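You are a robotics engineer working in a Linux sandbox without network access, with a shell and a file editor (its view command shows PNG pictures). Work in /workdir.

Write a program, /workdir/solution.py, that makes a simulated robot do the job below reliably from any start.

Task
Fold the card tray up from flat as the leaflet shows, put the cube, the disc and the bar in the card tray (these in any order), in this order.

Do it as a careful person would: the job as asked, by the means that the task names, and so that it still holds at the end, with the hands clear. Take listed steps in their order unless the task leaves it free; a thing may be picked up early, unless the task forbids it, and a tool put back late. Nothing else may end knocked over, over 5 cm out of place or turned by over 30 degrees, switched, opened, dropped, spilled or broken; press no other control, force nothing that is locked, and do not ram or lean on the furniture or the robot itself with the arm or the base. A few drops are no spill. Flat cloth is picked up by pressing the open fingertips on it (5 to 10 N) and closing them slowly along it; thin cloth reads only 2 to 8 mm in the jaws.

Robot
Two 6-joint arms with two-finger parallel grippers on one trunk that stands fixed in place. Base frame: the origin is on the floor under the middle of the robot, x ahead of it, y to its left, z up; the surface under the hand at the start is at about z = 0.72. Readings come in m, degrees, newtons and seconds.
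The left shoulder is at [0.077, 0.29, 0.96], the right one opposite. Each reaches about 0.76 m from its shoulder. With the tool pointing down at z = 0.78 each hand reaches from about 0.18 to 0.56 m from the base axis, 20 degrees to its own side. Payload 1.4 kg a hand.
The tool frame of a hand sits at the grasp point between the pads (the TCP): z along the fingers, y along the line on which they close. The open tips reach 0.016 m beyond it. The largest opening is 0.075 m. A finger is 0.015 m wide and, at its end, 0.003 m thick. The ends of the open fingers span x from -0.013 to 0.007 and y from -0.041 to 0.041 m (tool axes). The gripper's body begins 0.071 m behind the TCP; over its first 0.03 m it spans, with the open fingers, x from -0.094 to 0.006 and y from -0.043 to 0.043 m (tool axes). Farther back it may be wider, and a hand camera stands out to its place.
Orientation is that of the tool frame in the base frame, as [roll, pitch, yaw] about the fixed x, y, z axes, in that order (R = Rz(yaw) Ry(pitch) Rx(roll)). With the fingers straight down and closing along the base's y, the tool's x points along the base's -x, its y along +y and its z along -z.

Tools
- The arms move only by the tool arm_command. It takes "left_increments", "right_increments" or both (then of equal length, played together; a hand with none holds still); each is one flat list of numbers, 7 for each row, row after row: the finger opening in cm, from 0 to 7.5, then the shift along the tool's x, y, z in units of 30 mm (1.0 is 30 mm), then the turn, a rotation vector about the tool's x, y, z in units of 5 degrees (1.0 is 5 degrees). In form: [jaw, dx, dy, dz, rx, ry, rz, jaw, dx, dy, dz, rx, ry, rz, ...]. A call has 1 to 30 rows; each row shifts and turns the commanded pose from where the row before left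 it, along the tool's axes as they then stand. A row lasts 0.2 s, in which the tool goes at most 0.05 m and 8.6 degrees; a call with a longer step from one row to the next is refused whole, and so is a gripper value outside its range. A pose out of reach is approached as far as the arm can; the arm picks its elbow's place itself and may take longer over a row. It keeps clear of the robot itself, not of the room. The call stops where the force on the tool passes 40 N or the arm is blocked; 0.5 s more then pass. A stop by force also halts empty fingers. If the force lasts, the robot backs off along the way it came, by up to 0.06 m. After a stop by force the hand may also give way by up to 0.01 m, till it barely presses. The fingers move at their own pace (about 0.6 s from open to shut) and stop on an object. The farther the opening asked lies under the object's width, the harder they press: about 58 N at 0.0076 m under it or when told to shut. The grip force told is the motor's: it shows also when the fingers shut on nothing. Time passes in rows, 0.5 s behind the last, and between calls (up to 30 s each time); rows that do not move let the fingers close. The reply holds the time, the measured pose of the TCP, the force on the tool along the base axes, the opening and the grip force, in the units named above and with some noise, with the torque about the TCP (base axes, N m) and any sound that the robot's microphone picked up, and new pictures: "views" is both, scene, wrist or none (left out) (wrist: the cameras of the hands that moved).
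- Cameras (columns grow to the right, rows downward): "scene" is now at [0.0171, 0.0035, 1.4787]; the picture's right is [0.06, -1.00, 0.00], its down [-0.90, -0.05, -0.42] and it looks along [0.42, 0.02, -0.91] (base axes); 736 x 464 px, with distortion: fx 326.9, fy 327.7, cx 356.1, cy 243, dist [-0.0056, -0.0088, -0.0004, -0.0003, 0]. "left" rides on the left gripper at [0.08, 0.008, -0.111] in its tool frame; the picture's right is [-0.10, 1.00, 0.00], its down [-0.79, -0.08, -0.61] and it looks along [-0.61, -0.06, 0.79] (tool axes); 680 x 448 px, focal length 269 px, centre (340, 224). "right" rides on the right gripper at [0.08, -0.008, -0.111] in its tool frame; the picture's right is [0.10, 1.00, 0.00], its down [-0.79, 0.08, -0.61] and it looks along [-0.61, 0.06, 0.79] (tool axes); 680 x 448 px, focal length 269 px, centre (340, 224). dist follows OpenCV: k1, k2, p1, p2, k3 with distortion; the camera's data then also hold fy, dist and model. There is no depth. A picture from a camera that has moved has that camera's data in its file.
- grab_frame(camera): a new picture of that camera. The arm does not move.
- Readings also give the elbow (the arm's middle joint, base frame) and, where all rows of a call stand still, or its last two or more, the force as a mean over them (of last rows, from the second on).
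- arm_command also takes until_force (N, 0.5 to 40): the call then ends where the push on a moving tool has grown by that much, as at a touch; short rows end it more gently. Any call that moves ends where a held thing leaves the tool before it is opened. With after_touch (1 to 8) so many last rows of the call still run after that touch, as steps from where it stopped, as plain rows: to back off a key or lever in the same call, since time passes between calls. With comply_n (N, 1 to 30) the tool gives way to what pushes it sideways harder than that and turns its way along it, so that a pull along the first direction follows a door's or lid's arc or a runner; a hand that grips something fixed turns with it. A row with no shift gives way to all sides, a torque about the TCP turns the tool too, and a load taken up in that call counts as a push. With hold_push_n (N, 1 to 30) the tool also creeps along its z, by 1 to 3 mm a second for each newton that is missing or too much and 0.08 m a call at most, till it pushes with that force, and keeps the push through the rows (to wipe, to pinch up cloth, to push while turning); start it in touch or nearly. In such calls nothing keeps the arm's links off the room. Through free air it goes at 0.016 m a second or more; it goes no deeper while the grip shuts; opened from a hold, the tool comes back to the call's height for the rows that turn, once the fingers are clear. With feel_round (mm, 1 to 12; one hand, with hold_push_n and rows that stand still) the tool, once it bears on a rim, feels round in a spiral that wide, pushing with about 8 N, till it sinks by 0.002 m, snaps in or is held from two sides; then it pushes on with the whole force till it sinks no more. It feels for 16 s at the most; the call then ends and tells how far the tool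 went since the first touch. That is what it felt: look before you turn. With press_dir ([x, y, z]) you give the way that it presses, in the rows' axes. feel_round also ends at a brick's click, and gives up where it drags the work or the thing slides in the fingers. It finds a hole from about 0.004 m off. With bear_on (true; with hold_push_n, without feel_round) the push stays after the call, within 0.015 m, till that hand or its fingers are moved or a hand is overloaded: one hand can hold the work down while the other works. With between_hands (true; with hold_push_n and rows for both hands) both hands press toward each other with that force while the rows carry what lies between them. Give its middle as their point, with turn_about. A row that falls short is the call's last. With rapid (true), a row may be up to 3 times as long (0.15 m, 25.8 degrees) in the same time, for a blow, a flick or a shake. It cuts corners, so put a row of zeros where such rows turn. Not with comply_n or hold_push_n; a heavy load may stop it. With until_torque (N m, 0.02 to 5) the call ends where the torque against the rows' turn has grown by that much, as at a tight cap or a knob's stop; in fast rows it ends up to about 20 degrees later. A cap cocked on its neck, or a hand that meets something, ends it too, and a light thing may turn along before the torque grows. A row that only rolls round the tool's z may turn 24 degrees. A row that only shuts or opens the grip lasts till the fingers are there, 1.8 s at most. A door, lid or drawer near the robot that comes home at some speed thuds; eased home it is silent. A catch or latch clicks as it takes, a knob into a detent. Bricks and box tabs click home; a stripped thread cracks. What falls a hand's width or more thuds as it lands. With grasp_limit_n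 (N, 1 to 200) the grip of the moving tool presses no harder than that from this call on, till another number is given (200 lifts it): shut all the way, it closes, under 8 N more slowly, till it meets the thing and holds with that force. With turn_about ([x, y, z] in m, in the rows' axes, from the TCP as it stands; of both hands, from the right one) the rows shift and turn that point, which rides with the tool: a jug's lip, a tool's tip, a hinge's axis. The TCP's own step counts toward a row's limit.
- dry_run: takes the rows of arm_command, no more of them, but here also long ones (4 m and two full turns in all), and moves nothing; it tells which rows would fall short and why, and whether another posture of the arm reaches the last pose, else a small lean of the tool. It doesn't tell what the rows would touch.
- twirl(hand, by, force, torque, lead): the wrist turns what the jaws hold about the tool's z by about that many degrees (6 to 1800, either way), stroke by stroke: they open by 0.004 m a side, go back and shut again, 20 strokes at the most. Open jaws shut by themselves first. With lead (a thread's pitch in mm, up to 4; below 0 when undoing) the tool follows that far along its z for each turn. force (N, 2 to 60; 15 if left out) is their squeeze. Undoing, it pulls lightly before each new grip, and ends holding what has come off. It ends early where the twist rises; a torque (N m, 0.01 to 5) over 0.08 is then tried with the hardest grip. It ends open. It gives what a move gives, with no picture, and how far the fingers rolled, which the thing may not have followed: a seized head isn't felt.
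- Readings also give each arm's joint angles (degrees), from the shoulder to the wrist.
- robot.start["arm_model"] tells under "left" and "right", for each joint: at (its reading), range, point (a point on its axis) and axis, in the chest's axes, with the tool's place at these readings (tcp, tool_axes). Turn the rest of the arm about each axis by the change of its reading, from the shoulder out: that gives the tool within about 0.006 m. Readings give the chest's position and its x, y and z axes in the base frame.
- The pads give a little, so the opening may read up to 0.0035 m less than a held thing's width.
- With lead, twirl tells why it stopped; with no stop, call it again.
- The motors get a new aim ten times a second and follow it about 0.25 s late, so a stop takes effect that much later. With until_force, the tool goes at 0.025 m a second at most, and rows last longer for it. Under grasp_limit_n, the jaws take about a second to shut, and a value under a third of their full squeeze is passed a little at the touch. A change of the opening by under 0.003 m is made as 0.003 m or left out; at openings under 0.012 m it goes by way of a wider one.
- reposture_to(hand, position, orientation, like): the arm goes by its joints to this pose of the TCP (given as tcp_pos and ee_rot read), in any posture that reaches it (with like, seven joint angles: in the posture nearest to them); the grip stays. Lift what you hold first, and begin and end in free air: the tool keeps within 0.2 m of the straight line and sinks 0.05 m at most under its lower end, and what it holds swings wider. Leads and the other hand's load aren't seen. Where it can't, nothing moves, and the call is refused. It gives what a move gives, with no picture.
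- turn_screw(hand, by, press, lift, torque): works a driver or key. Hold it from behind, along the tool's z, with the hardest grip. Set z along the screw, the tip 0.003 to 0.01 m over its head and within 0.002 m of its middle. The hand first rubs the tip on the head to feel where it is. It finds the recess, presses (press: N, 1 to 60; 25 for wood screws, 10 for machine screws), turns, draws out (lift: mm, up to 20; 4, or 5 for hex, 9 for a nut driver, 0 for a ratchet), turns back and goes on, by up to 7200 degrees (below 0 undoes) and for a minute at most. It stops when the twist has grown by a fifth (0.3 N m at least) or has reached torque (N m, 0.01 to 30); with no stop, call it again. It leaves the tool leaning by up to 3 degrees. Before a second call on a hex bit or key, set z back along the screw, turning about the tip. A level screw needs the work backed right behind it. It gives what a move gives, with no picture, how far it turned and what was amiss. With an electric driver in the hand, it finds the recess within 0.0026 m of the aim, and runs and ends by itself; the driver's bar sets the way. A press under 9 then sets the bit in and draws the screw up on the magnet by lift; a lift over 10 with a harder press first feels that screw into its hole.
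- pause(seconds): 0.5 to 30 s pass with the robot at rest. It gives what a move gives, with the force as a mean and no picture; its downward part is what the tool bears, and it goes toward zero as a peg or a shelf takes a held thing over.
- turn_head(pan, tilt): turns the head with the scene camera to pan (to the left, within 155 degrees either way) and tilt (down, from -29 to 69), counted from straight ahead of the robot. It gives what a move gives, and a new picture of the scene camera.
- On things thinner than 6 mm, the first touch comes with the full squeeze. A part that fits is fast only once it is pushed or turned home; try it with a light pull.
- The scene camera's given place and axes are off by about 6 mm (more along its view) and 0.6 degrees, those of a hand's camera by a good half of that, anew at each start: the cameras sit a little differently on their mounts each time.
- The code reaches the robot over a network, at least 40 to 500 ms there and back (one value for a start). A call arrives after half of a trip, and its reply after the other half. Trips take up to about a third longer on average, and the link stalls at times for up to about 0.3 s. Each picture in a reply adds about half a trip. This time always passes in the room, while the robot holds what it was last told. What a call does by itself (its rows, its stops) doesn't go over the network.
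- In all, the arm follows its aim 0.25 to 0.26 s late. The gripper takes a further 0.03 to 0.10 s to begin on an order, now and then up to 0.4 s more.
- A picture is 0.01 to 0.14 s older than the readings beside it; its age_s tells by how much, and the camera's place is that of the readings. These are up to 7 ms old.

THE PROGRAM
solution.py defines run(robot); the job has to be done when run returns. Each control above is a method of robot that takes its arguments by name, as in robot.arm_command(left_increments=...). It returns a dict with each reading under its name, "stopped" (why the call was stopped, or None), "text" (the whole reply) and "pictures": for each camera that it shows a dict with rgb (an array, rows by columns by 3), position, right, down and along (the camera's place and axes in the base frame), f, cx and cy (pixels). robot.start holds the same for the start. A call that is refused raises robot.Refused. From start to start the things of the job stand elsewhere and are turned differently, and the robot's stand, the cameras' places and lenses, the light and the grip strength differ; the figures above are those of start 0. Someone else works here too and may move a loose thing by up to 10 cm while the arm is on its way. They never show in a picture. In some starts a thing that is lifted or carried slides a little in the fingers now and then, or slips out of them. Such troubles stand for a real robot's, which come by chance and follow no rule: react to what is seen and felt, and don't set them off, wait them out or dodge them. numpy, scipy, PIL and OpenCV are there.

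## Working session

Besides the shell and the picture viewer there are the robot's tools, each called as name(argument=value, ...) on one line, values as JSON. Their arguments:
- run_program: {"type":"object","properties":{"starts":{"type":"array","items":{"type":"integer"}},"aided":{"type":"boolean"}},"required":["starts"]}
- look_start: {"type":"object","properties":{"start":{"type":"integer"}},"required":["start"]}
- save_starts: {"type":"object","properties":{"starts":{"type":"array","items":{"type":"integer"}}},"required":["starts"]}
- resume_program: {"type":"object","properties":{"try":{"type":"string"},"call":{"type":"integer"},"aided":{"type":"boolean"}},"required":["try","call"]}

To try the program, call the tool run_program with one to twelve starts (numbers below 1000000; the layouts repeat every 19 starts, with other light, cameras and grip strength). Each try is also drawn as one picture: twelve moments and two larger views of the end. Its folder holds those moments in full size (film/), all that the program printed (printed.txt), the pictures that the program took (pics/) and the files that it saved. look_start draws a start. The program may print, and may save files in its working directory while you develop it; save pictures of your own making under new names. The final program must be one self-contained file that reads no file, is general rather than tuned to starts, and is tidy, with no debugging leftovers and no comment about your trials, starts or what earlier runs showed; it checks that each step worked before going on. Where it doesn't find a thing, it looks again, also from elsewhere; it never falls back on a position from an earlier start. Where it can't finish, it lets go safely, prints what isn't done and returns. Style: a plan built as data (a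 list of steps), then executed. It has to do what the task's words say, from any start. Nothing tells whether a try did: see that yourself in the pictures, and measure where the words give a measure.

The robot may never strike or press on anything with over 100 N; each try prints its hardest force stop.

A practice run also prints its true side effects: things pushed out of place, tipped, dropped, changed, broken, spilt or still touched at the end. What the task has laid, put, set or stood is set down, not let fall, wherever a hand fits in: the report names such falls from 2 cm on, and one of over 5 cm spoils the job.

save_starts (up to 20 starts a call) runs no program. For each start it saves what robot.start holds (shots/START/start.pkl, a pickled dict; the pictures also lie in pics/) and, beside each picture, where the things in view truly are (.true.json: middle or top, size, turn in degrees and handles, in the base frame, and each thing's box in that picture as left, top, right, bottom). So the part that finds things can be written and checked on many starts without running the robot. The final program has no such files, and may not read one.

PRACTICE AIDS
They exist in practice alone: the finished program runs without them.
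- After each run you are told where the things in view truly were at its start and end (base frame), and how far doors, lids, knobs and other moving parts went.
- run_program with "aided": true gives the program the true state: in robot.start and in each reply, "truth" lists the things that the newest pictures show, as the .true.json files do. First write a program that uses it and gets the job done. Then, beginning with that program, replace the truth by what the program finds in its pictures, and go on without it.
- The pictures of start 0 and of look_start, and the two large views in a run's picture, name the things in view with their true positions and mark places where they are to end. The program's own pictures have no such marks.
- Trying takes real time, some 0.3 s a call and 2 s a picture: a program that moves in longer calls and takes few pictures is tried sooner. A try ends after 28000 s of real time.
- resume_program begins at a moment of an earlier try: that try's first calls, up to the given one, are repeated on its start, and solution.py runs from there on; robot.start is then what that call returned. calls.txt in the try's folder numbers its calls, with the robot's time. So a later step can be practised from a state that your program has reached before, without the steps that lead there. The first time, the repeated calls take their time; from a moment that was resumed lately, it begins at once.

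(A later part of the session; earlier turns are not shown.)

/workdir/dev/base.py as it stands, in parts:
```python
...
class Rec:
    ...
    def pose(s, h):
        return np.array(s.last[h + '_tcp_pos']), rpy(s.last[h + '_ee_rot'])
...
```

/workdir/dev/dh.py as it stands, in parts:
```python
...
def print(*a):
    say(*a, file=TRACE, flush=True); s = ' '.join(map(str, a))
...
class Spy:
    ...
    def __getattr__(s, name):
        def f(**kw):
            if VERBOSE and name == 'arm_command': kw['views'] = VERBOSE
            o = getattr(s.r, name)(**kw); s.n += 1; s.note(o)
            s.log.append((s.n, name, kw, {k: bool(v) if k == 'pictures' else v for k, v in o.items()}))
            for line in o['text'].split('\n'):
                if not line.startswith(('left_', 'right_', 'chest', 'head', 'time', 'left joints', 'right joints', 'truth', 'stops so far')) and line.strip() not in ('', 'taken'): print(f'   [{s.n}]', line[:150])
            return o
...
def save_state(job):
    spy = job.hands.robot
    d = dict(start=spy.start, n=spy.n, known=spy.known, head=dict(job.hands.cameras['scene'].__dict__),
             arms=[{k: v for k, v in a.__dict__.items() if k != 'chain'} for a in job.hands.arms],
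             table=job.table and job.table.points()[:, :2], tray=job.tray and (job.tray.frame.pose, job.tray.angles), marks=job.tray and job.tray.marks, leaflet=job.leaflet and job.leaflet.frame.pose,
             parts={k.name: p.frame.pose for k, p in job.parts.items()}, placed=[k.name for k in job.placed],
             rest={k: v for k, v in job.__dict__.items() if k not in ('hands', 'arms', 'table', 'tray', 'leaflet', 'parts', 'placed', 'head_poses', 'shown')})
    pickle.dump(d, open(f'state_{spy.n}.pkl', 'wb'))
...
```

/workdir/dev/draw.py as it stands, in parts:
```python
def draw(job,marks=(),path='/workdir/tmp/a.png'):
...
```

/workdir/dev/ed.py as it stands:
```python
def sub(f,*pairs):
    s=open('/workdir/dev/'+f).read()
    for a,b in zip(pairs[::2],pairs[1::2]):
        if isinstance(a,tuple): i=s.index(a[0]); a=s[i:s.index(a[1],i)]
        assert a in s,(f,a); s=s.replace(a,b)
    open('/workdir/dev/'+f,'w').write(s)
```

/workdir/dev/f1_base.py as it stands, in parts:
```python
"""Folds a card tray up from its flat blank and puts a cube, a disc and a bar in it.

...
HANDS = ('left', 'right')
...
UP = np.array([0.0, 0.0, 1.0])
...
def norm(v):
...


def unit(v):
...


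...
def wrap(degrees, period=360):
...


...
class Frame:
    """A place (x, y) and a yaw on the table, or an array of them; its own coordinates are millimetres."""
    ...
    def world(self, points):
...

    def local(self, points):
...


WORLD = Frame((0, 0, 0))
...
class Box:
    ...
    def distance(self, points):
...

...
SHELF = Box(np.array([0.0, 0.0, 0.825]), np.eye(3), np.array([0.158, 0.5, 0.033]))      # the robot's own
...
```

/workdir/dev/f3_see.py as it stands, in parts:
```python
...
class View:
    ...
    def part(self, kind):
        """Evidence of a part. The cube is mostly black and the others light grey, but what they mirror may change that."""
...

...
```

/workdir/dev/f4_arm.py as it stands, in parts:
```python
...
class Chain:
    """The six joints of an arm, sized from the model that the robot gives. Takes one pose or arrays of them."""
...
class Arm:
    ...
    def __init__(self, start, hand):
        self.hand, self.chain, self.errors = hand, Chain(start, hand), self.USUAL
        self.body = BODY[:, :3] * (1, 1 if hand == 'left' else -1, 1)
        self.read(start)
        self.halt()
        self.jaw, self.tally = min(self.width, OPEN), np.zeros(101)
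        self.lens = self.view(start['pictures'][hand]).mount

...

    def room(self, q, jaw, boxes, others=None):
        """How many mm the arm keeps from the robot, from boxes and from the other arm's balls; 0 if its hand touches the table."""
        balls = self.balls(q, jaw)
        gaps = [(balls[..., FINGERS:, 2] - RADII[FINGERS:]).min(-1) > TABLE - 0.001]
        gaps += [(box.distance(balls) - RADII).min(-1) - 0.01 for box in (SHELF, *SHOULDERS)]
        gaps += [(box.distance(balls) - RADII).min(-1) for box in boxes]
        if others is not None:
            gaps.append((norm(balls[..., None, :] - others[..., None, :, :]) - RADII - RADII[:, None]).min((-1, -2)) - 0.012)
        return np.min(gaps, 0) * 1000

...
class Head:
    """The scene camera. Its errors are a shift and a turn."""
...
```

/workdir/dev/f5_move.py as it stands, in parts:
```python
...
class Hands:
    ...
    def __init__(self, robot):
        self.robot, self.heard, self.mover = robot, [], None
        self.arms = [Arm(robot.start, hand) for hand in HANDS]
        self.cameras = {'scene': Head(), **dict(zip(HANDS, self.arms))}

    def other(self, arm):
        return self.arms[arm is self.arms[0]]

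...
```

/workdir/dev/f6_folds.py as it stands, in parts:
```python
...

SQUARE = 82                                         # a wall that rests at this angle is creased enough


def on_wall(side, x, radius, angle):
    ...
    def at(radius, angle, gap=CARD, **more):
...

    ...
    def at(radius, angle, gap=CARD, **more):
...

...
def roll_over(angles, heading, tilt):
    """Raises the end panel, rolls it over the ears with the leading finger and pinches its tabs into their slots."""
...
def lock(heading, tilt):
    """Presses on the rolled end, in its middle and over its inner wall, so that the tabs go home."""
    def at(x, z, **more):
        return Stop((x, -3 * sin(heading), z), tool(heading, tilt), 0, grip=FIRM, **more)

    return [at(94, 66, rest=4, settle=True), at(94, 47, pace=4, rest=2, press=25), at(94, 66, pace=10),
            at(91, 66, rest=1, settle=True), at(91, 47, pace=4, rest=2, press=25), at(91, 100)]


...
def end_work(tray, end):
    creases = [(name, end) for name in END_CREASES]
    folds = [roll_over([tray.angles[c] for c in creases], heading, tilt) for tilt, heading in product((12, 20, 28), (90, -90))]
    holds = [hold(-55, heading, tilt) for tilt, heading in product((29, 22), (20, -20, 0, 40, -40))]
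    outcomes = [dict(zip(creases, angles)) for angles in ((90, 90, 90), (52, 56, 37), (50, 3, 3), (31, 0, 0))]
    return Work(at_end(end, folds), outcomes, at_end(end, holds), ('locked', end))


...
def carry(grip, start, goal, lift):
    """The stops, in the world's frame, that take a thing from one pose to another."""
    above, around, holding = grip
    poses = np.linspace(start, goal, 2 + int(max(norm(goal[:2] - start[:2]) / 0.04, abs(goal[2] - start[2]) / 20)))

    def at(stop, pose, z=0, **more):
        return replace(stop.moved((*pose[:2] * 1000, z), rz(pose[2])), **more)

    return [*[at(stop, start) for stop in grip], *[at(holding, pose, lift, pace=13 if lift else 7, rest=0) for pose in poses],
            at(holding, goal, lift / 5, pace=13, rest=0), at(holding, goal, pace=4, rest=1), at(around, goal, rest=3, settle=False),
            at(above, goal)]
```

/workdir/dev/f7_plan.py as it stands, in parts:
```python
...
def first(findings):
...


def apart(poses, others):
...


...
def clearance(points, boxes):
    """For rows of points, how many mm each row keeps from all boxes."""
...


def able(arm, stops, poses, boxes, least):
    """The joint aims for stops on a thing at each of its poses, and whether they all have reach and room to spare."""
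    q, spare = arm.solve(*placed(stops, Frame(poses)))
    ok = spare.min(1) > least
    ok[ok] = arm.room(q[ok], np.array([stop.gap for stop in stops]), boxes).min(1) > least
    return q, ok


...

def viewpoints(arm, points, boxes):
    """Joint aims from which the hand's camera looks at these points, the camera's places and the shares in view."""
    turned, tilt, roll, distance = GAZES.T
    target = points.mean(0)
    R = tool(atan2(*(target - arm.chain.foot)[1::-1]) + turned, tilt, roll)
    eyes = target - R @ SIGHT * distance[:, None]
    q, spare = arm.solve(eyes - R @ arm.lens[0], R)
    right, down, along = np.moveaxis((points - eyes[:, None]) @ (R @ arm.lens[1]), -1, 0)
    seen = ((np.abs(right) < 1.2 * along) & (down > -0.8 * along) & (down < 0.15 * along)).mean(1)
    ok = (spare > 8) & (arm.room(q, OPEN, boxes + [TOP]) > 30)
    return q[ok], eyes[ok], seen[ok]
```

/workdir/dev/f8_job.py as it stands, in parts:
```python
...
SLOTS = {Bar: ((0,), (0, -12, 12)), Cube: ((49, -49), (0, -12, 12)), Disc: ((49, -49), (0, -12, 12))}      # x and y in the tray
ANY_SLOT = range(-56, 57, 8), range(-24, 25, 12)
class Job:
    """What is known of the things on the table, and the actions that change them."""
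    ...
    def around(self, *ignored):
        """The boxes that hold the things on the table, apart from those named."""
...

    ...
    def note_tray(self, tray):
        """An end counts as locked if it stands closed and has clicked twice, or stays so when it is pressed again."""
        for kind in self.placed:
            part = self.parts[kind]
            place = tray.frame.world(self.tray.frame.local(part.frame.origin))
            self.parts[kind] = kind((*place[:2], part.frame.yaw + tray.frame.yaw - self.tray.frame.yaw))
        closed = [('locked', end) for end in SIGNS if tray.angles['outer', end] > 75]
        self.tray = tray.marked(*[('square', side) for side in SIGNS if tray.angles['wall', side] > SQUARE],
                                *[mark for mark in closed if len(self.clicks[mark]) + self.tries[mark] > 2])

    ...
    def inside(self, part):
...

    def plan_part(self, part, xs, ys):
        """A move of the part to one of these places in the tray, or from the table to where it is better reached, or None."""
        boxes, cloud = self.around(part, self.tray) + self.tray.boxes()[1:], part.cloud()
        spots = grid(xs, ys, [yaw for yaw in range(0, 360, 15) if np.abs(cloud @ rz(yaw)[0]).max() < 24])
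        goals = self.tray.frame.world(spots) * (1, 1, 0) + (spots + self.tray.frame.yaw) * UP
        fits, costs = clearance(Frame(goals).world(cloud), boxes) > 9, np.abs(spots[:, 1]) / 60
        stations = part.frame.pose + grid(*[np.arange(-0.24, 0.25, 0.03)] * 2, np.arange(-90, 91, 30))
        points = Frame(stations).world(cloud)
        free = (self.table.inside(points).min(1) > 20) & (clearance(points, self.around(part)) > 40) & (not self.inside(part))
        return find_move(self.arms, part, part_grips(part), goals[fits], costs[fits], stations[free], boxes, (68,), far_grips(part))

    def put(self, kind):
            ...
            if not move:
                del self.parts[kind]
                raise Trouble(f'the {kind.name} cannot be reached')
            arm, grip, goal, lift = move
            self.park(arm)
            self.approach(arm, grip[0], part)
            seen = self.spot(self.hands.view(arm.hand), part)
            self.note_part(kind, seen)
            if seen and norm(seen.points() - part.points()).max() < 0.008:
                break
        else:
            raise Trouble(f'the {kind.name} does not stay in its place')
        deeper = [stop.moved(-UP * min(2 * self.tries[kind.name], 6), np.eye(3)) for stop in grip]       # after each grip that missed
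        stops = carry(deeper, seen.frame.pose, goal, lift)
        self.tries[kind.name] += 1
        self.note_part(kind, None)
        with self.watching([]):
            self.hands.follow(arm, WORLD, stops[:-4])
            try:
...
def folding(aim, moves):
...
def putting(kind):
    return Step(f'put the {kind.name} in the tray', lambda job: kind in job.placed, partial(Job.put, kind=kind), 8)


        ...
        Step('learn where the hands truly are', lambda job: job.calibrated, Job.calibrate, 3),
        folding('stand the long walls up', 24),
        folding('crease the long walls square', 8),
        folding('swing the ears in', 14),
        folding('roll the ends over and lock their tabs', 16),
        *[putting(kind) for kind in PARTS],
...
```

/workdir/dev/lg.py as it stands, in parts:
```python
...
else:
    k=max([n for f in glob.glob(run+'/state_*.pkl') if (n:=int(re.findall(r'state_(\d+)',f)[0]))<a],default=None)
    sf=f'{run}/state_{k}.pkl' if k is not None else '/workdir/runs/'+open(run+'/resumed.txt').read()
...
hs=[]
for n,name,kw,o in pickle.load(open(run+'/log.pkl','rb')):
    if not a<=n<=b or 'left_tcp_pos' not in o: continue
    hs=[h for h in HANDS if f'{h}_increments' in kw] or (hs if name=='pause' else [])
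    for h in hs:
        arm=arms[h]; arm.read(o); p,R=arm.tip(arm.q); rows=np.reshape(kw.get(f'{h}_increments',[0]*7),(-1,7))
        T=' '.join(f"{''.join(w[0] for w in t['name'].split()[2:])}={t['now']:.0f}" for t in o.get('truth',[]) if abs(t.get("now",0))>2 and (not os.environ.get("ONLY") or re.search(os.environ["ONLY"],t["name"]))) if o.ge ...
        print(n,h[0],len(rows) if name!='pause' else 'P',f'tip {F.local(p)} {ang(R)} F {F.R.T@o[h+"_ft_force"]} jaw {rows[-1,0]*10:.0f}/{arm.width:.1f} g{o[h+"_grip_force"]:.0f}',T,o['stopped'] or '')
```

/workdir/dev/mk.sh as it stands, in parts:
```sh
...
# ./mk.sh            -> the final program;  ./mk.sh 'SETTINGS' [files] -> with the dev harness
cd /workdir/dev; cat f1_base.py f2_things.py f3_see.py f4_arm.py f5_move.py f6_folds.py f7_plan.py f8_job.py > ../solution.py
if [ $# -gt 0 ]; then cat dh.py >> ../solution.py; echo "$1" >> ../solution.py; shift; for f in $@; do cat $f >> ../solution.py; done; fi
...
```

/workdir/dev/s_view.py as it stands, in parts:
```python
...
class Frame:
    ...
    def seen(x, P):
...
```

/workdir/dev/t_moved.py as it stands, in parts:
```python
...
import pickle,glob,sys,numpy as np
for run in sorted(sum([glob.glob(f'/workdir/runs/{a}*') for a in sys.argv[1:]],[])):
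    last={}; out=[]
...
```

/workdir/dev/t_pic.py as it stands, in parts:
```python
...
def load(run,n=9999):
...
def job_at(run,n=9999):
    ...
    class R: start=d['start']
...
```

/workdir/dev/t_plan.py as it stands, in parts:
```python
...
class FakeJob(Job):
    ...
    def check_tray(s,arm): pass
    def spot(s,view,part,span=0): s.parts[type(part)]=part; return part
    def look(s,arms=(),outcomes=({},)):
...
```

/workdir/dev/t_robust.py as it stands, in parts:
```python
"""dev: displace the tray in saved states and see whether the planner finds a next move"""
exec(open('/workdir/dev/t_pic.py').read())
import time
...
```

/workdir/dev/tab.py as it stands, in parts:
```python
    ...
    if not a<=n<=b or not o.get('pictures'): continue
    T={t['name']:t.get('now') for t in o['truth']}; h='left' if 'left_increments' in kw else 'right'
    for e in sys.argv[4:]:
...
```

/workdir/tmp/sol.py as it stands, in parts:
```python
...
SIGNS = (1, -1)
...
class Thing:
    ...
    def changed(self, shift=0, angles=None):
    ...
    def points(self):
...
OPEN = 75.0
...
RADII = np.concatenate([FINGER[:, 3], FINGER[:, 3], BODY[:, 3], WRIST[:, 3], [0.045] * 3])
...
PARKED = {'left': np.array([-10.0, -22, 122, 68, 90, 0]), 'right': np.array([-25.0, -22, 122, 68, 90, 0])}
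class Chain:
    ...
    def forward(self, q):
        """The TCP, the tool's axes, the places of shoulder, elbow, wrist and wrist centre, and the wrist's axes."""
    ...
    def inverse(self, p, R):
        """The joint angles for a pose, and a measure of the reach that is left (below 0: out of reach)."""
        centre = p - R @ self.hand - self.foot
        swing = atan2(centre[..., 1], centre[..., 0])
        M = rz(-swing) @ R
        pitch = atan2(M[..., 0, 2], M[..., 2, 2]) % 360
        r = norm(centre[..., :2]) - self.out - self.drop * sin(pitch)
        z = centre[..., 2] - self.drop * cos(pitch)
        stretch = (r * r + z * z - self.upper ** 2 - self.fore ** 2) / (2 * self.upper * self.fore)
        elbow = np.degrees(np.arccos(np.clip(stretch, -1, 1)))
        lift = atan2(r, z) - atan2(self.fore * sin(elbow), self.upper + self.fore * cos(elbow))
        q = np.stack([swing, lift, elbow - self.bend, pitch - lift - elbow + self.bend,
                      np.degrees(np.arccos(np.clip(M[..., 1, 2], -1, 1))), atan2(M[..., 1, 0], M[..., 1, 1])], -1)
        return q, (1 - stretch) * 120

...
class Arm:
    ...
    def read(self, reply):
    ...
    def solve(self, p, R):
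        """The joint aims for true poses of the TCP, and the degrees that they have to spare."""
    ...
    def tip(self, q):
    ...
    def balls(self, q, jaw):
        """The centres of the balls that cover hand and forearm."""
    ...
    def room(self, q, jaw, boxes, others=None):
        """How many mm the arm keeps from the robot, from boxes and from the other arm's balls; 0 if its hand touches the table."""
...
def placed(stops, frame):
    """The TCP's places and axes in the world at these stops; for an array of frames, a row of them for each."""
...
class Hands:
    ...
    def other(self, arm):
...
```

```bash
cd /workdir/dev; python lg.py 084:39 221 231; python lg.py 084:39 236 246;  python lg.py 084:39 374 385; echo; python lg.py 084:50 440 498
```

```text
221 r 19 tip [ 2.4 -0.7 74.9] h46 t5 r-0 F [1.  1.3 2.2] jaw 70/70.0 g0  
223 r 10 tip [ 1.8 -1.4  1.5] h46 t5 r-1 F [ 4.5 -2.3 15.5] jaw 70/69.8 g0  
224 r 1 tip [ 1.8 -1.4  1.5] h46 t5 r-1 F [ 4.9 -2.5 15.6] jaw 70/69.8 g0  
225 r 4 tip [2.1 1.2 3.9] h47 t4 r-5 F [ 7.3 -4.5 20.2] jaw 70/69.3 g0  
226 r 1 tip [1.7 1.3 4.6] h47 t4 r-5 F [ 3.2 -1.1 12.6] jaw 70/69.5 g0  
227 r 4 tip [-25.3  35.1   3.1] h47 t5 r-1 F [ 2.6 -1.7  3.2] jaw 70/70.0 g0  
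228 r 1 tip [-25.3  35.4   0.9] h47 t5 r-1 F [ 4.8 -3.9 15.7] jaw 70/69.8 g0  
229 r 1 tip [-25.3  35.3   0.9] h47 t5 r-1 F [ 4.2 -3.8 15.8] jaw 70/69.8 g0  
230 r 2 tip [-25.3  35.3   0.9] h47 t5 r-1 F [ 4.7 -2.7 15.4] jaw 70/69.8 g0  
231 r 8 tip [-31.5  41.2  73.8] h47 t5 r1 F [-0.2  0.8 -2.4] jaw 70/70.0 g0  
236 r 19 tip [ 2.6 -1.4 75.4] h46 t5 r-0 F [-1.3  1.2  0.4] jaw 70/70.0 g0  
238 r 10 tip [ 1.7 -1.9  1.5] h46 t5 r-1 F [ 3.  -1.7 12.4] jaw 70/69.8 g0  
239 r 1 tip [ 1.7 -2.1  1.4] h46 t5 r-1 F [ 1.8 -0.3 12.3] jaw 70/69.8 g0  
240 r 4 tip [1.1 5.2 3. ] h47 t4 r-3 F [ 3.6 -5.   5.8] jaw 70/69.8 g0  
241 r 1 tip [0.7 5.  2.3] h47 t3 r-3 F [ 6.2 -4.5 19.8] jaw 70/69.5 g0  
242 r 1 tip [0.8 4.9 2.4] h47 t3 r-4 F [ 3.3 -1.7 17.2] jaw 70/69.5 g0  
243 r 1 tip [0.3 4.7 2.8] h47 t3 r-4 F [ 3.9 -2.4 16.2] jaw 70/69.5 g0  
244 r 1 tip [0.3 4.7 2.8] h47 t3 r-4 F [ 2.6 -3.2 15.1] jaw 70/69.5 g0  
245 r 2 tip [0.3 4.7 2.8] h47 t3 r-4 F [ 3.4 -2.1 15.3] jaw 70/69.5 g0  
246 r 8 tip [-10.8  20.1  75.1] h46 t4 r1 F [-0.6  0.5 -2.6] jaw 70/70.0 g0  
374 l 19 tip [ 0.9 -1.7 74.9] h0 t5 r-0 F [-6.6 -9.1  0.4] jaw 70/70.0 g0  
376 l 10 tip [ 1.3 -1.2  0.7] h-0 t5 r-0 F [5.1 6.8 5.3] jaw 70/70.0 g0  
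377 l 1 tip [ 0.6 -1.2 -0.3] h0 t5 r-0 F [-4.5 -8.4  7. ] jaw 70/70.0 g0  
378 l 1 tip [ 1.  -1.8 -0.8] h-0 t5 r-0 F [ 4.7  3.7 12.5] jaw 70/70.0 g0  
379 l 1 tip [ 0.9 -1.8 -0.8] h-0 t5 r-0 F [ 3.5  4.4 12.6] jaw 70/70.0 g0  
380 l 3 tip [ 4.1 -4.7  1.8] h-1 t4 r3 F [1.6 7.8 9.9] jaw 70/69.5 g0  
381 l 1 tip [ 4.1 -4.6  1.5] h-1 t4 r3 F [-4.5  1.2 10.7] jaw 70/69.8 g0  
382 l 1 tip [ 4.2 -4.9  1. ] h-1 t4 r3 F [-4.2  1.3 12.2] jaw 70/69.8 g0  
383 l 1 tip [ 4.2 -4.9  1. ] h-1 t4 r3 F [-4.8  0.6 12.3] jaw 70/69.8 g0  
384 l 2 tip [ 4.2 -5.   1. ] h-1 t4 r3 F [-4.5  1.4 11.7] jaw 70/69.8 g0  
385 l 8 tip [  4.8 -17.3  72.6] h0 t5 r0 F [ 2.1  1.3 -2.9] jaw 70/70.0 g0  

441 l 20 tip [-180.7  309.3   73.4] h10 t50 r32 F [ -2.2 -11.7   1.9] jaw 42/42.0 g0  
443 l 5 tip [-181.6  312.1   77. ] h9 t50 r33 F [ -2.2 -11.7   2.7] jaw 56/55.9 g0  
444 l 5 tip [-212.2  273.4  103. ] h11 t50 r31 F [ 0.8 10.  -1.9] jaw 56/55.9 g0  
445 l 21 tip [-363.3 -212.8  237.7] h93 t10 r-1 F [ 0.  -0.8 -0.1] jaw 75/75.0 g0  
449 r 21 tip [-75.6 293.5  68.2] h165 t51 r-0 F [ 2.6 -8.7  1.1] jaw 58/58.0 g0  
451 r 21 tip [ 267.4 -109.5  243.4] h73 t9 r1 F [-0.3  3.3  2.3] jaw 75/75.0 g0  
452 l 20 tip [-150.8  296.    76.2] h8 t50 r32 F [ -3.9 -12.1   2.6] jaw 42/42.0 g0  
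454 l 20 tip [-360.  -212.2  238.3] h93 t10 r-0 F [0.3 3.  1.7] jaw 75/75.0 g0  
455 r 21 tip [-75.2 302.7  71. ] h162 t55 r0 F [  3.9 -11.9   1.4] jaw 58/58.0 g0  
457 r 3 tip [-85.1 300.3  68.4] h162 t55 r1 F [-2.8  9.8 -0.2] jaw 58/58.0 g0  
459 r 21 tip [ 269.  -111.2  240. ] h72 t9 r1 F [0.3 2.3 1.8] jaw 75/75.0 g0  
460 l 20 tip [-130.4  285.6   76.5] h65 t55 r-1 F [ -4.  -12.2   2.6] jaw 58/58.0 g0  
462 l 5 tip [-132.1  288.4   79.3] h65 t55 r-2 F [ -3.9 -11.6   1. ] jaw 72/72.1 g0  
463 l 5 tip [-151.6  246.2  105. ] h66 t54 r-2 F [ 2.9  8.6 -0.9] jaw 72/72.1 g0  
464 l 18 tip [-359.7 -215.5  237.9] h93 t10 r-1 F [ 0.3 -0.7 -0.5] jaw 75/75.0 g0  
465 l 20 tip [-116.1  281.    73.7] h-0 t50 r32 F [ -2.9 -11.7   1.5] jaw 42/42.0 g0  
467 l 15 tip [-109.9  284.4   16.5] h-5 t50 r35 F [-3.6 -9.7  4.5] jaw 0/17.2 g53  
468 l 18 tip [ -9.  175.   67.9] h2 t49 r29 F [ 5.3  9.8 -4.8] jaw 0/17.2 g52  
469 l 10 tip [ -3.5 183.2  15.3] h-1 t50 r34 F [-4.4 -7.2  4.9] jaw 0/17.2 g53  
470 l 7 tip [ -4.8 183.6  77.6] h-1 t50 r33 F [ 0.2 -0.3 -2.7] jaw 42/42.2 g0  
471 l 21 tip [-361.6 -210.7  237.2] h93 t10 r-1 F [-1.1  1.8  1. ] jaw 75/75.0 g0  
473 r 17 tip [ 11.2 190.7  65.5] h25 t-0 r-1 F [-1.9  5.2 -1.2] jaw 42/42.0 g0  
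475 r 5 tip [  8.  201.4  68.4] h24 t0 r-0 F [ 3.5 -7.9  0.7] jaw 42/42.0 g0  
477 r 9 tip [  7.  208.   48.1] h26 t0 r1 F [ 3.  -8.4 -3.1] jaw 42/42.0 g0  stopped in row 3 (right hand): the force on the tool passed its limit at 40 N (the readings are from after the stop); the commanded pose is now the measured one
478 r 5 tip [  7.  207.9  52.4] h26 t0 r2 F [-3.3 10.8 -0.7] jaw 56/55.9 g0  
479 r 7 tip [ 18.  180.3 128.9] h26 t0 r2 F [-4.1 10.5 -0.2] jaw 56/55.9 g0  
480 l 5 tip [-361.6 -211.1  237.1] h93 t10 r-0 F [ 1.  -0.   0.5] jaw 75/75.0 g0  
481 l 4 tip [-360.1 -212.8  237.7] h93 t10 r-0 F [-1.2 -0.4  1.6] jaw 75/75.0 g0  
482 r 16 tip [ 267.5 -116.1  233.2] h72 t10 r2 F [-0.8  2.7  2.1] jaw 75/75.0 g0  
484 r 18 tip [ 12.9 192.6  78.8] h29 t0 r2 F [ 3.6 -9.7 -0.5] jaw 42/42.0 g0  
486 r 3 tip [  8.8 200.4  76.4] h25 t0 r2 F [-0.3  3.8  0.5] jaw 42/42.0 g0  
488 r 9 tip [  4.9 205.2  10.9] h27 t0 r2 F [ 0.3 -0.5  2.8] jaw 42/42.0 g0  
489 r 3 tip [  5.8 202.9   2.6] h27 t0 r1 F [-1.5  2.4  1.8] jaw 42/42.0 g0  
490 r 3 tip [  6.  201.9   2.6] h27 t0 r1 F [-3.4 10.3 -0.2] jaw 42/41.8 g0  
491 r 3 tip [  6.3 201.5   1.9] h27 t0 r0 F [ 0.5 -1.9  2.6] jaw 42/42.0 g0  
492 r 6 tip [  5.9 201.3   1.9] h27 t0 r0 F [ 2.6 -4.1  2.1] jaw 0/17.7 g53  
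493 r 24 tip [ 2.6 -1.1 67.7] h76 t-0 r-1 F [-3.6  4.8 -4. ] jaw 0/17.7 g53  
495 r 10 tip [1.6 0.4 4.3] h76 t-0 r-1 F [ 4.1 -4.7 13.6] jaw 0/17.7 g53  
496 r 7 tip [ 2.1  2.  64.8] h76 t0 r-0 F [-0.9  0.  -3.5] jaw 42/41.7 g0  
497 r 13 tip [ 267.3 -117.5  239.6] h73 t8 r3 F [-0.3  2.4  2.3] jaw 75/74.6 g0  
```

```bash
cd /workdir/dev; cat > t_put.py <<'E'
"""dev: each placement in the tray: the hand's pose, how far the tray went, and where the part lies"""
exec(open('/workdir/dev/t_pic.py').read())
rows=[]
for run in sorted(sum([glob.glob(f'/workdir/runs/{a}*') for a in sys.argv[1:]],[])):
    name=run.split('/')[-1].replace('_start',':'); G=pickle.load(open(run+'/log.pkl','rb')); job=job_at(name); known={}; pend=None
    states=sorted(int(re.findall(r'state_(\d+)',f)[0]) for f in glob.glob(run+'/state_*.pkl'))
    for n,nm,kw,o in G:
        if nm=='arm_command' and n>states[-12]:
            h='left' if 'left_increments' in kw else 'right'; arm=job.hands.cameras[h]; arm.read(o)
            if kw[h+'_increments'][-7]==0 and arm.width>15 and arm.tip(arm.q)[0][2]<0.752:
                j=job_at(name,n); F=j.tray.frame; p,R=arm.tip(arm.q)
                if len([m for m in j.tray.marks if m[0]=='locked'])==2 and np.all(np.abs(F.local(p)[:2])<(90,58)):
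                    e=Rotation.from_matrix(F.R.T@R@np.diag([-1,1,-1])).as_euler('ZYX',degrees=True); pend=(n,h,F,F.local(p),e,arm.width,dict(known),o[h+'_ft_force'][2])
        if o.get('pictures'):
            known.update({t['name']:t for t in o.get('truth',[])})
            if pend and kw.get('camera')=='scene' and known:
                n0,h,F,p,e,w,k0,fz=pend; pend=None; k='bar' if w<25 else 'cube' if w<40 else 'disc'
                d=(np.array(known['card tray']['centre'])-k0['card tray']['centre'])@F.R*1000; q=(np.array(known[k]['centre'])-known['card tray']['centre'])@F.R*1000
                rows.append((norm(d[:2]),f"{name} {n0} {h[0]} {k} tip {p.round()} h{e[0]:.0f} t{-e[1]:.0f} Fz{fz:.0f} tray {d[:2].round()} part {q[:2].round()}"))
for d,s in sorted(rows)[::-1][:22]: print(s)
print(len(rows)); print(' | '.join(' '.join(s.split()[3:4]+re.findall(r' (h-?\d+ t-?\d+)',s)) for d,s in sorted(rows)[::-1][22:]))
E
python t_put.py 079 082 083_start4[148] 084; python lg.py 084:43 516 526
```

```text
084:50 508 r disc tip [-52.   1.   4.] h-150 t33 Fz4 tray [-5. 11.] part [-44.   0.]
084:50 495 r bar tip [-1. -0.  4.] h75 t-0 Fz14 tray [-5.  9.] part [ 3. -2.]
082:27 448 r disc tip [-52.  11.  11.] h-148 t33 Fz31 tray [-2.  9.] part [-48.   8.]
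082:33 490 r disc tip [54. -3.  9.] h150 t22 Fz9 tray [7. 4.] part [54. -2.]
084:50 521 r cube tip [43. -5.  9.] h150 t34 Fz17 tray [5. 5.] part [46. -2.]
084:54 481 r disc tip [51. -4.  8.] h149 t23 Fz16 tray [5. 3.] part [49. -4.]
082:34 522 r cube tip [-45.  -1.  15.] h-30 t35 Fz19 tray [-4. -3.] part [-44.  -3.]
084:43 523 r cube tip [40.  2. 14.] h166 t45 Fz10 tray [2. 4.] part [28.  5.]
084:42 557 l disc tip [-51.  -3.   7.] h30 t23 Fz8 tray [-3.  2.] part [-51.  -4.]
082:37 514 l disc tip [-51.  -7.   7.] h31 t23 Fz7 tray [-3. -1.] part [-46.  -6.]
084:43 512 l disc tip [-49.  -2.   7.] h30 t23 Fz5 tray [-2.  2.] part [-47.  -3.]
082:36 488 r disc tip [-50.   5.   5.] h-31 t23 Fz21 tray [-2. -1.] part [-42.  -1.]
084:39 716 l disc tip [-50.  -3.   5.] h30 t23 Fz4 tray [-2.  0.] part [-51.  -5.]
083:48 659 l disc tip [ 51. -12.   8.] h136 t0 Fz8 tray [1. 2.] part [46. -9.]
084:51 447 l disc tip [-52. -16.   8.] h31 t0 Fz4 tray [ 0. -2.] part [-48. -14.]
084:66 572 r cube tip [-49.   6.  14.] h-15 t24 Fz20 tray [0. 0.] part [-44.   4.]
084:66 556 r disc tip [48. 15.  9.] h-135 t1 Fz16 tray [0. 0.] part [42. 10.]
084:66 544 r bar tip [0. 0. 4.] h-75 t34 Fz6 tray [0. 0.] part [ 0. -2.]
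084:54 496 l cube tip [-50.  -0.  12.] h0 t0 Fz0 tray [0. 0.] part [-46.  -4.]
084:54 471 l bar tip [ 0. -4.  7.] h75 t0 Fz6 tray [0. 0.] part [ 2. -3.]
084:51 459 l cube tip [46. -4. 12.] h17 t33 Fz3 tray [0. 0.] part [45. -6.]
084:51 434 l bar tip [-5. -1.  6.] h104 t33 Fz4 tray [0. 0.] part [-7. -3.]
67
cube h-0 t24 | disc h135 t0 | bar h-105 t24 | bar h104 t34 | cube h0 t33 | bar h75 t23 | cube h30 t23 | bar h-59 t0 | cube h-15 t0 | cube h-14 t45 | bar h-105 t24 | cube h0 t-0 | disc h-29 t34 | bar h75 t35 | cube h44 t25 | cube h-75 t55 | cube h-165 t44 | disc h44 t0 | bar h-75 t24 | cube h150 t12 | bar h-60 t1 | cube h-165 t1 | bar h-104 t23 | cube h-30 t12 | disc h150 t24 | bar h-90 t23 | cube h-165 t12 | bar h106 t24 | cube h150 t12 | disc h30 t0 | bar h105 t-0 | cube h-165 t0 | bar h-75 t1 | cube h-179 t23 | disc h-134 t-0 | bar h-91 t32 | cube h166 t11 | disc h-149 t-0 | bar h90 t0 | bar h-76 t35 | bar h75 t24 | bar h75 t34 | bar h105 t34 | bar h-105 t23 | bar h-75 t0
516 r 26 tip [-20.1 266.2  75.5] h136 t44 r-0 F [  6.  -10.5   1.7] jaw 57/56.9 g0  
518 r 9 tip [-17.2 265.5   9.7] h129 t44 r-0 F [ 6.4 -9.2  3.6] jaw 57/56.9 g0  
519 r 3 tip [-18.1 266.2   9.9] h129 t44 r0 F [-2.7  2.9  1. ] jaw 57/56.9 g0  
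520 r 6 tip [-18.4 267.6  10.4] h129 t44 r0 F [-4.1  7.5  1.8] jaw 0/32.8 g51  
521 r 27 tip [52.1 -1.4 72.4] h164 t42 r1 F [-3.2  4.8 -4.8] jaw 0/32.8 g51  
523 r 10 tip [40.3  2.3 14. ] h166 t45 r-0 F [ 5.3 -3.3  9.7] jaw 0/32.8 g51  
524 r 7 tip [40.2  3.8 78. ] h166 t45 r-1 F [ 0.4  1.2 -2.1] jaw 57/56.7 g0  
525 r 29 tip [393.9 -98.3 239.3] h78 t14 r-1 F [-1.3  0.4 -1.1] jaw 75/74.7 g0  
```

```bash
cd /workdir/dev; python - <<'E'
exec(open('t_pic.py').read())
for run in sorted(sum([glob.glob(f'/workdir/runs/{a}*') for a in ('079','082','083','084')],[])):
    name=run.split('/')[-1].replace('_start',':'); G=pickle.load(open(run+'/log.pkl','rb')); job=job_at(name); least=(999,)
    for n,nm,kw,o in G:
        if nm!='arm_command': continue
        for a in job.arms: a.read(o)
        arm=job.hands.cameras['left' if 'left_increments' in kw else 'right']; ot=job.hands.other(arm)
        B,C=arm.balls(arm.q,arm.width),ot.balls(ot.q,ot.width); D=norm(B[:,None]-C)-RADII-RADII[:,None]; i,j=np.unravel_index(D.argmin(),D.shape)
        if 'out of reach' in o['text'] or 'passed its limit' in o['text']:
            print(name,n,arm.hand,arm.q,'other',ot.q,f'gap {D.min()*1000:.0f} balls {i},{j}',re.findall(r'\(row.*?\)|limit at \d+',o['text'])[:1],'spare %.0f'%arm.chain.inverse(*arm.chain.forward(arm.q)[:2])[1])
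E
```

```text
079:11 298 right [ 16.1  17.7 151.3   6.4  66.1 -74.5] other [-10.3 -21.6 122.   67.6  90.    0.1] gap 391 balls 19,7 ['limit at 46'] spare 209
079:11 360 right [  9.2  17.3 152.5   0.4  68.3 -60.9] other [ -9.9 -22.  122.5  67.7  90.1   0.1] gap 401 balls 17,6 ['limit at 46'] spare 210
079:11 470 right [ 50.4  54.5  88.4  65.7 111.4 -20.3] other [-10.1 -22.3 122.3  68.2  89.7  -0.6] gap 151 balls 19,17 ["(row 1: the arm can't take that pose from this posture; short by 0.0 m and 3.0 degrees)"] spare 88
079:7 107 right [ 32.   18.9 139.3  -9.5  76.8 -44.7] other [ -9.9 -22.2 122.1  67.7  89.8  -0.3] gap 292 balls 17,6 ['limit at 44'] spare 190
079:7 320 right [ -3.   20.2 148.2  -9.2  78.6 -33.2] other [ -9.9 -22.2 121.9  68.1  90.1   0.4] gap 461 balls 23,17 ['limit at 41'] spare 204
079:7 351 right [ -3.8  20.7 147.4  -8.7  78.1 -33.9] other [ -9.1 -21.7 122.6  67.   90.    1.3] gap 466 balls 23,17 ['limit at 44'] spare 203
079:8 292 right [-10.4  17.3 132.5  28.1 100.6  96.8] other [-43.1  71.2  52.5  18.4  89.4  -1.8] gap 124 balls 8,15 ['limit at 52'] spare 178
079:9 449 left [-56.4  61.7  52.5  54.9  80.7 -56.8] other [ -2.5  27.5 134.7  10.3  62.8 -73.2] gap 24 balls 13,17 ['limit at 42'] spare 26
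079:9 475 left [-56.1  60.8  54.4  53.3  81.1 -57.6] other [ -3.4  28.1 133.7  10.8  61.3 -75.2] gap 28 balls 13,17 ['limit at 40'] spare 29
083:44 260 right [ 60.8  56.8  49.3  80.2 114.4  24. ] other [-10.1 -22.4 122.2  67.7  89.4  -0.5] gap 23 balls 20,17 ['(row 17: the arm would meet the other arm; short by 0.01 m and 1.0 degrees)'] spare 22
083:48 201 right [ 45.5  44.7 100.6  29.   92.   -3.4] other [ -9.5 -22.4 122.5  67.5  89.8   0.2] gap 183 balls 19,17 ['limit at 40'] spare 113
084:42 472 right [  3.5  22.3 137.   11.1  87.8   3.8] other [-56.4  49.9  92.5  10.   96.3   5.7] gap 28 balls 13,17 ['limit at 43'] spare 186
084:50 477 right [10.2 76.9 25.8 73.5 91.1 81.8] other [ -9.3 -21.4 121.5  68.1  90.3   0.3] gap 385 balls 8,17 ['limit at 40'] spare 3
084:66 277 left [-71.2  67.3  32.8  50.6  66.4  -1.3] other [-25.6 -22.5 121.8  68.3  90.2  -0.4] gap 8 balls 20,3 ['(row 19: the arm would meet the other arm; short by 0.034 m and 3.0 degrees)'] spare 7
084:66 524 right [ -1.2  21.8 139.1  -1.2  93.9   8.2] other [-54.4  63.2  65.   19.4 103.1  23.7] gap 22 balls 13,17 ['limit at 40'] spare 189
```

```bash
cd /workdir/dev; python - <<'E'
from ed import sub
sub('f6_folds.py',
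'''    return [at(94, 66, rest=4, settle=True), at(94, 47, pace=4, rest=2, press=25), at(94, 66, pace=10),
''','''    return [at(94, 95, rest=2), at(94, 66, rest=2, settle=True), at(94, 47, pace=4, rest=2, press=25), at(94, 66, pace=10),
''',
'''    folds = [roll_over([tray.angles[c] for c in creases], heading, tilt) for tilt, heading in product((12, 20, 28), (90, -90))]
''','''    fold = lock if tray.angles['outer', end] > CLOSED else partial(roll_over, [tray.angles[c] for c in creases])
    folds = [fold(heading, tilt) for tilt, heading in product((12, 20, 28), (90, -90))]
''',
'''SQUARE = 82                                         # a wall that rests at this angle is creased enough
''','''SQUARE = 82                                         # a wall that rests at this angle is creased enough
CLOSED = 75                                         # an end rests above this angle only if its tabs hold it
''',
'''    above, around, holding = grip
    poses =''','''    above, around, holding = grip
    if holding.press:                               # the soft arm trails its aim while it drags
        goal = goal + 0.014 * unit((goal - start) * (1, 1, 0))
    poses =''')
sub('f8_job.py',
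'''        """An end counts as locked if it stands closed and has clicked twice, or stays so when it is pressed again."""''',
'''        """An end counts as locked if it stands closed after it was pressed, and has clicked twice or was pressed again."""''',
'''        closed = [('locked', end) for end in SIGNS if tray.angles['outer', end] > 75]
''','''        closed = [('locked', end) for end in SIGNS if tray.angles['outer', end] > CLOSED and not self.mishaps['locked', end]]
''',
'''            if seen and norm(seen.points() - part.points()).max() < 0.008:
                break
''','''            off = norm(seen.points() - part.points()).max() if seen else np.inf
            if off < 0.008 or off < 0.025 and leeway(arm, carry(grip, seen.frame.pose, goal, lift), WORLD.pose[None], boxes)[1][0] > 0:
                break
''',
'''            part = self.parts[kind]
            move = self.plan_part(part, *SLOTS[kind]) or not self.inside(part) and self.plan_part(part, *ANY_SLOT)
''','''            part = self.parts[kind]
            boxes = self.around(part, self.tray) + self.tray.boxes()[1:]
            move = self.plan_part(part, boxes, *SLOTS[kind]) or not self.inside(part) and self.plan_part(part, boxes, *ANY_SLOT)
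''',
'''    def plan_part(self, part, xs, ys):''','''    def plan_part(self, part, boxes, xs, ys):''',
'''        boxes, cloud = self.around(part, self.tray) + self.tray.boxes()[1:], part.cloud()
''','''        cloud = part.cloud()
''',
"folding('stand the long walls up', 24)","folding('stand the long walls up', 36)",
"folding('crease the long walls square', 8)","folding('crease the long walls square', 12)",
"folding('swing the ears in', 14)","folding('swing the ears in', 20)",
"folding('roll the ends over and lock their tabs', 16)","folding('roll the ends over and lock their tabs', 24)",
"partial(Job.put, kind=kind), 8)","partial(Job.put, kind=kind), 12)")
s=open('f7_plan.py').read()
a=s.index('def able('); b=s.index('def viewpoints(')
s=s[:a]+'''def leeway(arm, stops, poses, boxes):
    """The joint aims for stops on a thing at each of its poses, and the least reach or room that they have to spare."""
    q, spare = arm.solve(*placed(stops, Frame(poses)))
    spare = spare.min(1)
    ok, gaps = spare > 0, np.array([stop.gap for stop in stops])
    spare[ok] = np.minimum(spare[ok], arm.room(q[ok], gaps, boxes + [arm.neighbour]).min(1))
    return q, spare


def choose(arms, work, poses, boxes, least):
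    """For each pose of the tray, the first way to do the work there: the numbers of fold, arm and hold, or -1."""
    choice, holds = np.full((len(poses), 3), -1), {}
    for (i, fold), (k, arm) in product(enumerate(work.folds), enumerate(arms)):
        left = np.flatnonzero(choice[:, 0] < 0)
        q, spare = leeway(arm, fold, poses[left], boxes)
        for j, held in enumerate(work.holds if np.any(spare > least) else []):
            both = (spare > least) & (choice[left, 0] < 0)
            if held:
                if (k, j) not in holds:
                    holds[k, j] = leeway(arms[1 - k], held, poses, boxes)
                both &= holds[k, j][1][left] > least
                others = arms[1 - k].balls(holds[k, j][0][left[both], -1:], held[-1].gap)
                both[both] = arm.room(q[both], np.array([stop.gap for stop in fold]), [], others).min(1) > 0
            choice[left[both]] = i, k, j
    return choice


def can_carry(arm, grip, start, goal, lift, boxes):
    return leeway(arm, carry(grip, start, goal, lift), WORLD.pose[None], boxes)[1][0] > 2


def carries(arms, thing, grips, goals, costs, boxes, lifts):
    """Ways to take the thing to one of the goals, the cheapest first: the arm, grip, goal and lift."""
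    start, offers = thing.frame.pose, []
    goals = np.column_stack([goals[:, :2], start[2] + wrap(goals[:, 2] - start[2])])
    costs = costs + norm(goals[:, :2] - start[:2]) * 2 + np.abs(goals[:, 2] - start[2]) / 150
    for (rank, grip), arm in product(enumerate(grips), arms):
        spare = leeway(arm, grip, start[None], boxes)[1][0]
        if spare > 3:
            fits = np.flatnonzero(np.abs(goals[:, 2] - start[2]) < (1 if grip[2].press else 360))
            spare = np.minimum(spare, leeway(arm, grip, goals[fits], boxes)[1])
            totals = costs[fits] + rank / len(grips) + np.maximum(12 - spare, 0) / 20
            offers += [(totals[k], arm, grip, goals[fits[k]]) for k in np.argsort(totals) if spare[k] > 3][:40]
    cloud = thing.cloud()
    for _, arm, grip, goal in sorted(offers, key=lambda offer: offer[0])[:400]:
        for lift in [0] if grip[2].press else lifts:
            swept = Frame(np.linspace(start, goal, 16)).world(cloud + UP * max(lift - thing.droop, 0))
            if clearance(swept[2:], boxes + [SHELF]).min() > 6 and can_carry(arm, grip, start, goal, lift, boxes):
                yield arm, grip, goal, lift


def find_move(arms, thing, grips, goals, costs, stations, boxes, lifts, fetching=()):
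    """A carry to one of the goals, or else to a station from which another carry leads there, or None."""
    direct = first(carries(arms, thing, grips, goals, costs, boxes, lifts))
    if direct:
        return direct
    onward, tried = np.full(len(stations), np.inf), [thing.frame.pose]
    for (rank, grip), arm in product(enumerate(grips), arms):
        if np.any(leeway(arm, grip, goals, boxes)[1] > 3):
            left = np.flatnonzero(np.isinf(onward))
            onward[left[leeway(arm, grip, stations[left], boxes)[1] > 10]] = 2 * rank / len(grips)
    useful = np.isfinite(onward) & (apart(stations, thing.frame.pose) > 0.04)
    for move in chain(*[carries(arms, thing, ways, stations[useful], onward[useful], boxes, (25, *lifts)) for ways in (grips, fetching)]):
        if apart(move[2], tried).min() > 0.04:
            if first(carries(arms, thing.changed(move[2] - thing.frame.pose), grips, goals, costs, boxes, lifts)):
                return move
            tried.append(move[2])


'''+s[b:]
open('f7_plan.py','w').write(s)
sub('f8_job.py',"off < 0.025 and leeway(arm, carry(grip, seen.frame.pose, goal, lift), WORLD.pose[None], boxes)[1][0] > 0:","off < 0.025 and can_carry(arm, grip, seen.frame.pose, goal, lift, boxes):")
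E
python - <<'E'
exec(open('t_pic.py').read())
np.set_printoptions(precision=3)
job=job_at('084:66')
for a in job.arms:
    B=a.balls(PARKED[a.hand],OPEN)
    print(a.hand,(B[:-3]-RADII[:-3,None]).min(0),(B[:-3]+RADII[:-3,None]).max(0), B[[3,8,17,19,20,21,22,23]], a.chain.foot)
E
```

```text
right [ 0.094 -0.464  0.958] [ 0.323 -0.31   1.265] [[ 0.251 -0.339  1.025]
 [ 0.113 -0.338  1.076]
 [ 0.302 -0.355  1.056]
 [ 0.212 -0.375  1.215]
 [ 0.285 -0.408  1.158]
 [-0.016 -0.269  1.201]
 [ 0.06  -0.304  1.207]
 [ 0.136 -0.34   1.212]] [ 0.06 -0.3   0.96]
left [0.104 0.195 0.961] [0.346 0.335 1.268] [[ 0.252  0.311  1.026]
 [ 0.123  0.293  1.083]
 [ 0.292  0.207  1.056]
 [ 0.232  0.269  1.218]
 [ 0.308  0.257  1.159]
 [-0.017  0.311  1.199]
 [ 0.066  0.297  1.207]
 [ 0.148  0.283  1.214]] [0.06 0.3  0.96]
```

```bash
cd /workdir/dev; python - <<'E'
from ed import sub
sub('f5_move.py','''        self.cameras = {'scene': Head(), **dict(zip(HANDS, self.arms))}
''','''        self.cameras = {'scene': Head(), **dict(zip(HANDS, self.arms))}
        for arm in self.arms:
            self.other(arm).neighbour = arm.parking_box()
''')
sub('f4_arm.py','''    def room(self, q, jaw, boxes, others=None):''','''    def parking_box(self):
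        """The room that the robot keeps free around this hand when it is parked."""
        balls, radii = self.balls(PARKED[self.hand], OPEN)[:-3], RADII[:-3, None] + 0.015
        low, high = (balls - radii).min(0), (balls + radii).max(0)
        return Box((low + high) / 2, np.eye(3), (high - low) / 2)

    def room(self, q, jaw, boxes, others=None):''',
"self.hand, self.chain, self.errors = hand, Chain(start, hand), self.USUAL","self.hand, self.chain, self.errors, self.neighbour = hand, Chain(start, hand), self.USUAL, None")
sub('t_plan.py',"def spot(s,view,part,span=0): s.parts[type(part)]=part; return part","def spot(s,view,part,span=0): return part")
sub('dh.py',"if k != 'chain'","if k not in ('chain', 'neighbour')")
E
python - <<'E'
exec(open('t_pic.py').read())
for run in sorted(sum([glob.glob(f'/workdir/runs/{a}*') for a in ('082','084')],[])):
    name=run.split('/')[-1].replace('_start',':'); G=pickle.load(open(run+'/log.pkl','rb')); job=job_at(name); out=[]
    for n,nm,kw,o in G:
        if nm!='arm_command': continue
        arm=job.hands.cameras['left' if 'left_increments' in kw else 'right']; arm.read(o)
        g=(arm.neighbour.distance(arm.balls(arm.q,arm.width))-RADII).min()*1000
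        if g<5 and arm.tip(arm.q)[0][2]<0.8: out.append(f'{n}{arm.hand[0]}{g:.0f}')
    print(name,len(out),' '.join(out[::max(1,len(out)//8)]))
E
(timeout 560 python t_plan.py 0 1 2 3 4 > /tmp/o1 2>&1 &  timeout 560 python t_plan.py 9 10 11 12 13 > /tmp/o2 2>&1; wait); cat /tmp/o1 /tmp/o2
```

```text
082:19 0 
082:21 1 27l-9
082:27 0 
082:30 0 
082:33 0 
082:34 0 
082:36 0 
082:37 0 
084:39 0 
084:42 3 301l-23 304l4 305l4
084:43 0 
084:45 0 
084:50 0 
084:51 0 
084:54 0 
084:66 1 27l0
0 [   0.326   -0.109 -165.   ] r:w+13 r:w+26 r:w+72 r:w-13 r:w-26 [r 0.37,-0.06,145] l:w-72 l:w+87 l:w-87 r:e-+90 [r 0.33,-0.12,65] l:e++90 l:e+-90 r:e--90 l:o+31 l:o+90 r:o-31 [l 0.35,-0.12,85] r:o-90 l:part1 l:part2 l:part3 | ok 36s rows 2827
1 [   0.28    -0.202 -126.   ] r:w+13 r:w+26 r:w-13 r:w-26 [r 0.35,-0.20,-126] r:w-72 [r 0.35,-0.08,-76] l:w+72 l:w+87 l:w-87 r:e++90 r:e+-90 [r 0.37,-0.04,94] r:e-+90 r:e--90 l:o+31 l:o+90 r:o-31 r:o-90 l:part1 l:part2 r:part3 | ok 39s rows 2823
2 [   0.429   -0.195 -111.   ] r:w+13 r:w+26 r:w-13 r:w-26 r:w-72 [r 0.39,-0.12,-51] l:w+72 l:w+87 l:w-87 r:e++90 r:e+-90 [r 0.39,-0.06,-101] l:e-+90 l:e--90 r:o+31 r:o+90 l:o-31 l:o-90 l:part1 l:part1 l:part2 l:part3 | ok 37s rows 2924
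3 [   0.375   -0.205 -137.   ] r:w+13 r:w+26 r:w-13 r:w-26 r:w-72 [r 0.35,-0.18,-127] r:w+72 r:w+87 r:w-87 r:e++90 l:e--90 [r 0.39,-0.12,-97] r:e+-90 [r 0.41,-0.10,83] r:e-+90 l:o+31 l:o+90 r:o-31 r:o-90 l:part1 r:part1 r:part2 l:part3 | ok 33s rows 2978
4 [   0.345   -0.142 -100.   ] r:w+13 r:w+26 r:w-13 r:w-26 [r 0.41,-0.14,-100] r:w-72 [r 0.39,-0.12,-50] l:w+72 l:w+87 l:w-87 r:e++90 r:e+-90 [r 0.37,-0.12,80] r:e-+90 r:e--90 l:o+31 l:o+90 r:o-31 r:o-90 l:part1 l:part2 l:part3 | ok 28s rows 2870
9 [  0.442  -0.201 -99.   ] r:w+13 r:w+26 r:w-13 r:w-26 r:w-72 [r 0.39,-0.18,-59] l:w+72 l:w+87 l:w-87 r:e++90 r:e+-90 [r 0.37,-0.24,71] r:e-+90 r:e--90 r:o+31 l:o+90 r:o-31 [r 0.41,-0.18,71] r:o-90 r:part1 r:part2 r:part3 | ok 30s rows 2840
10 [   0.384   -0.102 -132.   ] r:w+13 r:w+26 r:w+72 r:w-13 r:w-26 r:w-72 r:w+87 r:w-87 l:e--90 [r 0.39,-0.12,-102] r:e++90 r:e+-90 [r 0.41,-0.16,108] r:e-+90 r:o+31 l:o+90 r:o-31 r:o-90 l:part1 l:part1 l:part2 r:part3 | ok 33s rows 2906
11 [   0.292   -0.041 -131.   ] r:w+13 r:w+26 r:w+72 l:w-13 l:w-26 [r 0.37,-0.14,-121] r:w-72 r:w+87 r:w-87 r:e++90 l:e--90 [r 0.39,-0.00,99] l:e+-90 r:e-+90 l:o+31 l:o+90 r:o-31 r:o-90 l:part1 l:part1 l:part2 l:part3 | ok 35s rows 2990
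12 [   0.323   -0.147 -164.   ] r:w+13 r:w+26 r:w+72 r:w-13 r:w-26 r:w-72 r:w+87 r:w-87 [r 0.35,-0.14,-94] r:e++90 r:e+-90 l:e-+90 [r 0.41,-0.04,-104] l:e--90 r:o+31 r:o+90 l:o-31 l:o-90 l:part0 r:part1 r:part2 l:part3 | ok 31s rows 2858
13 [   0.358   -0.118 -133.   ] r:w+13 r:w+26 r:w+72 r:w-13 r:w-26 r:w-72 r:w+87 r:w-87 l:e--90 [r 0.35,-0.12,-93] r:e++90 r:e+-90 l:e-+90 r:o+31 r:o+90 l:o-31 l:o-90 l:part1 l:part2 l:part3 | ok 21s rows 2721
```

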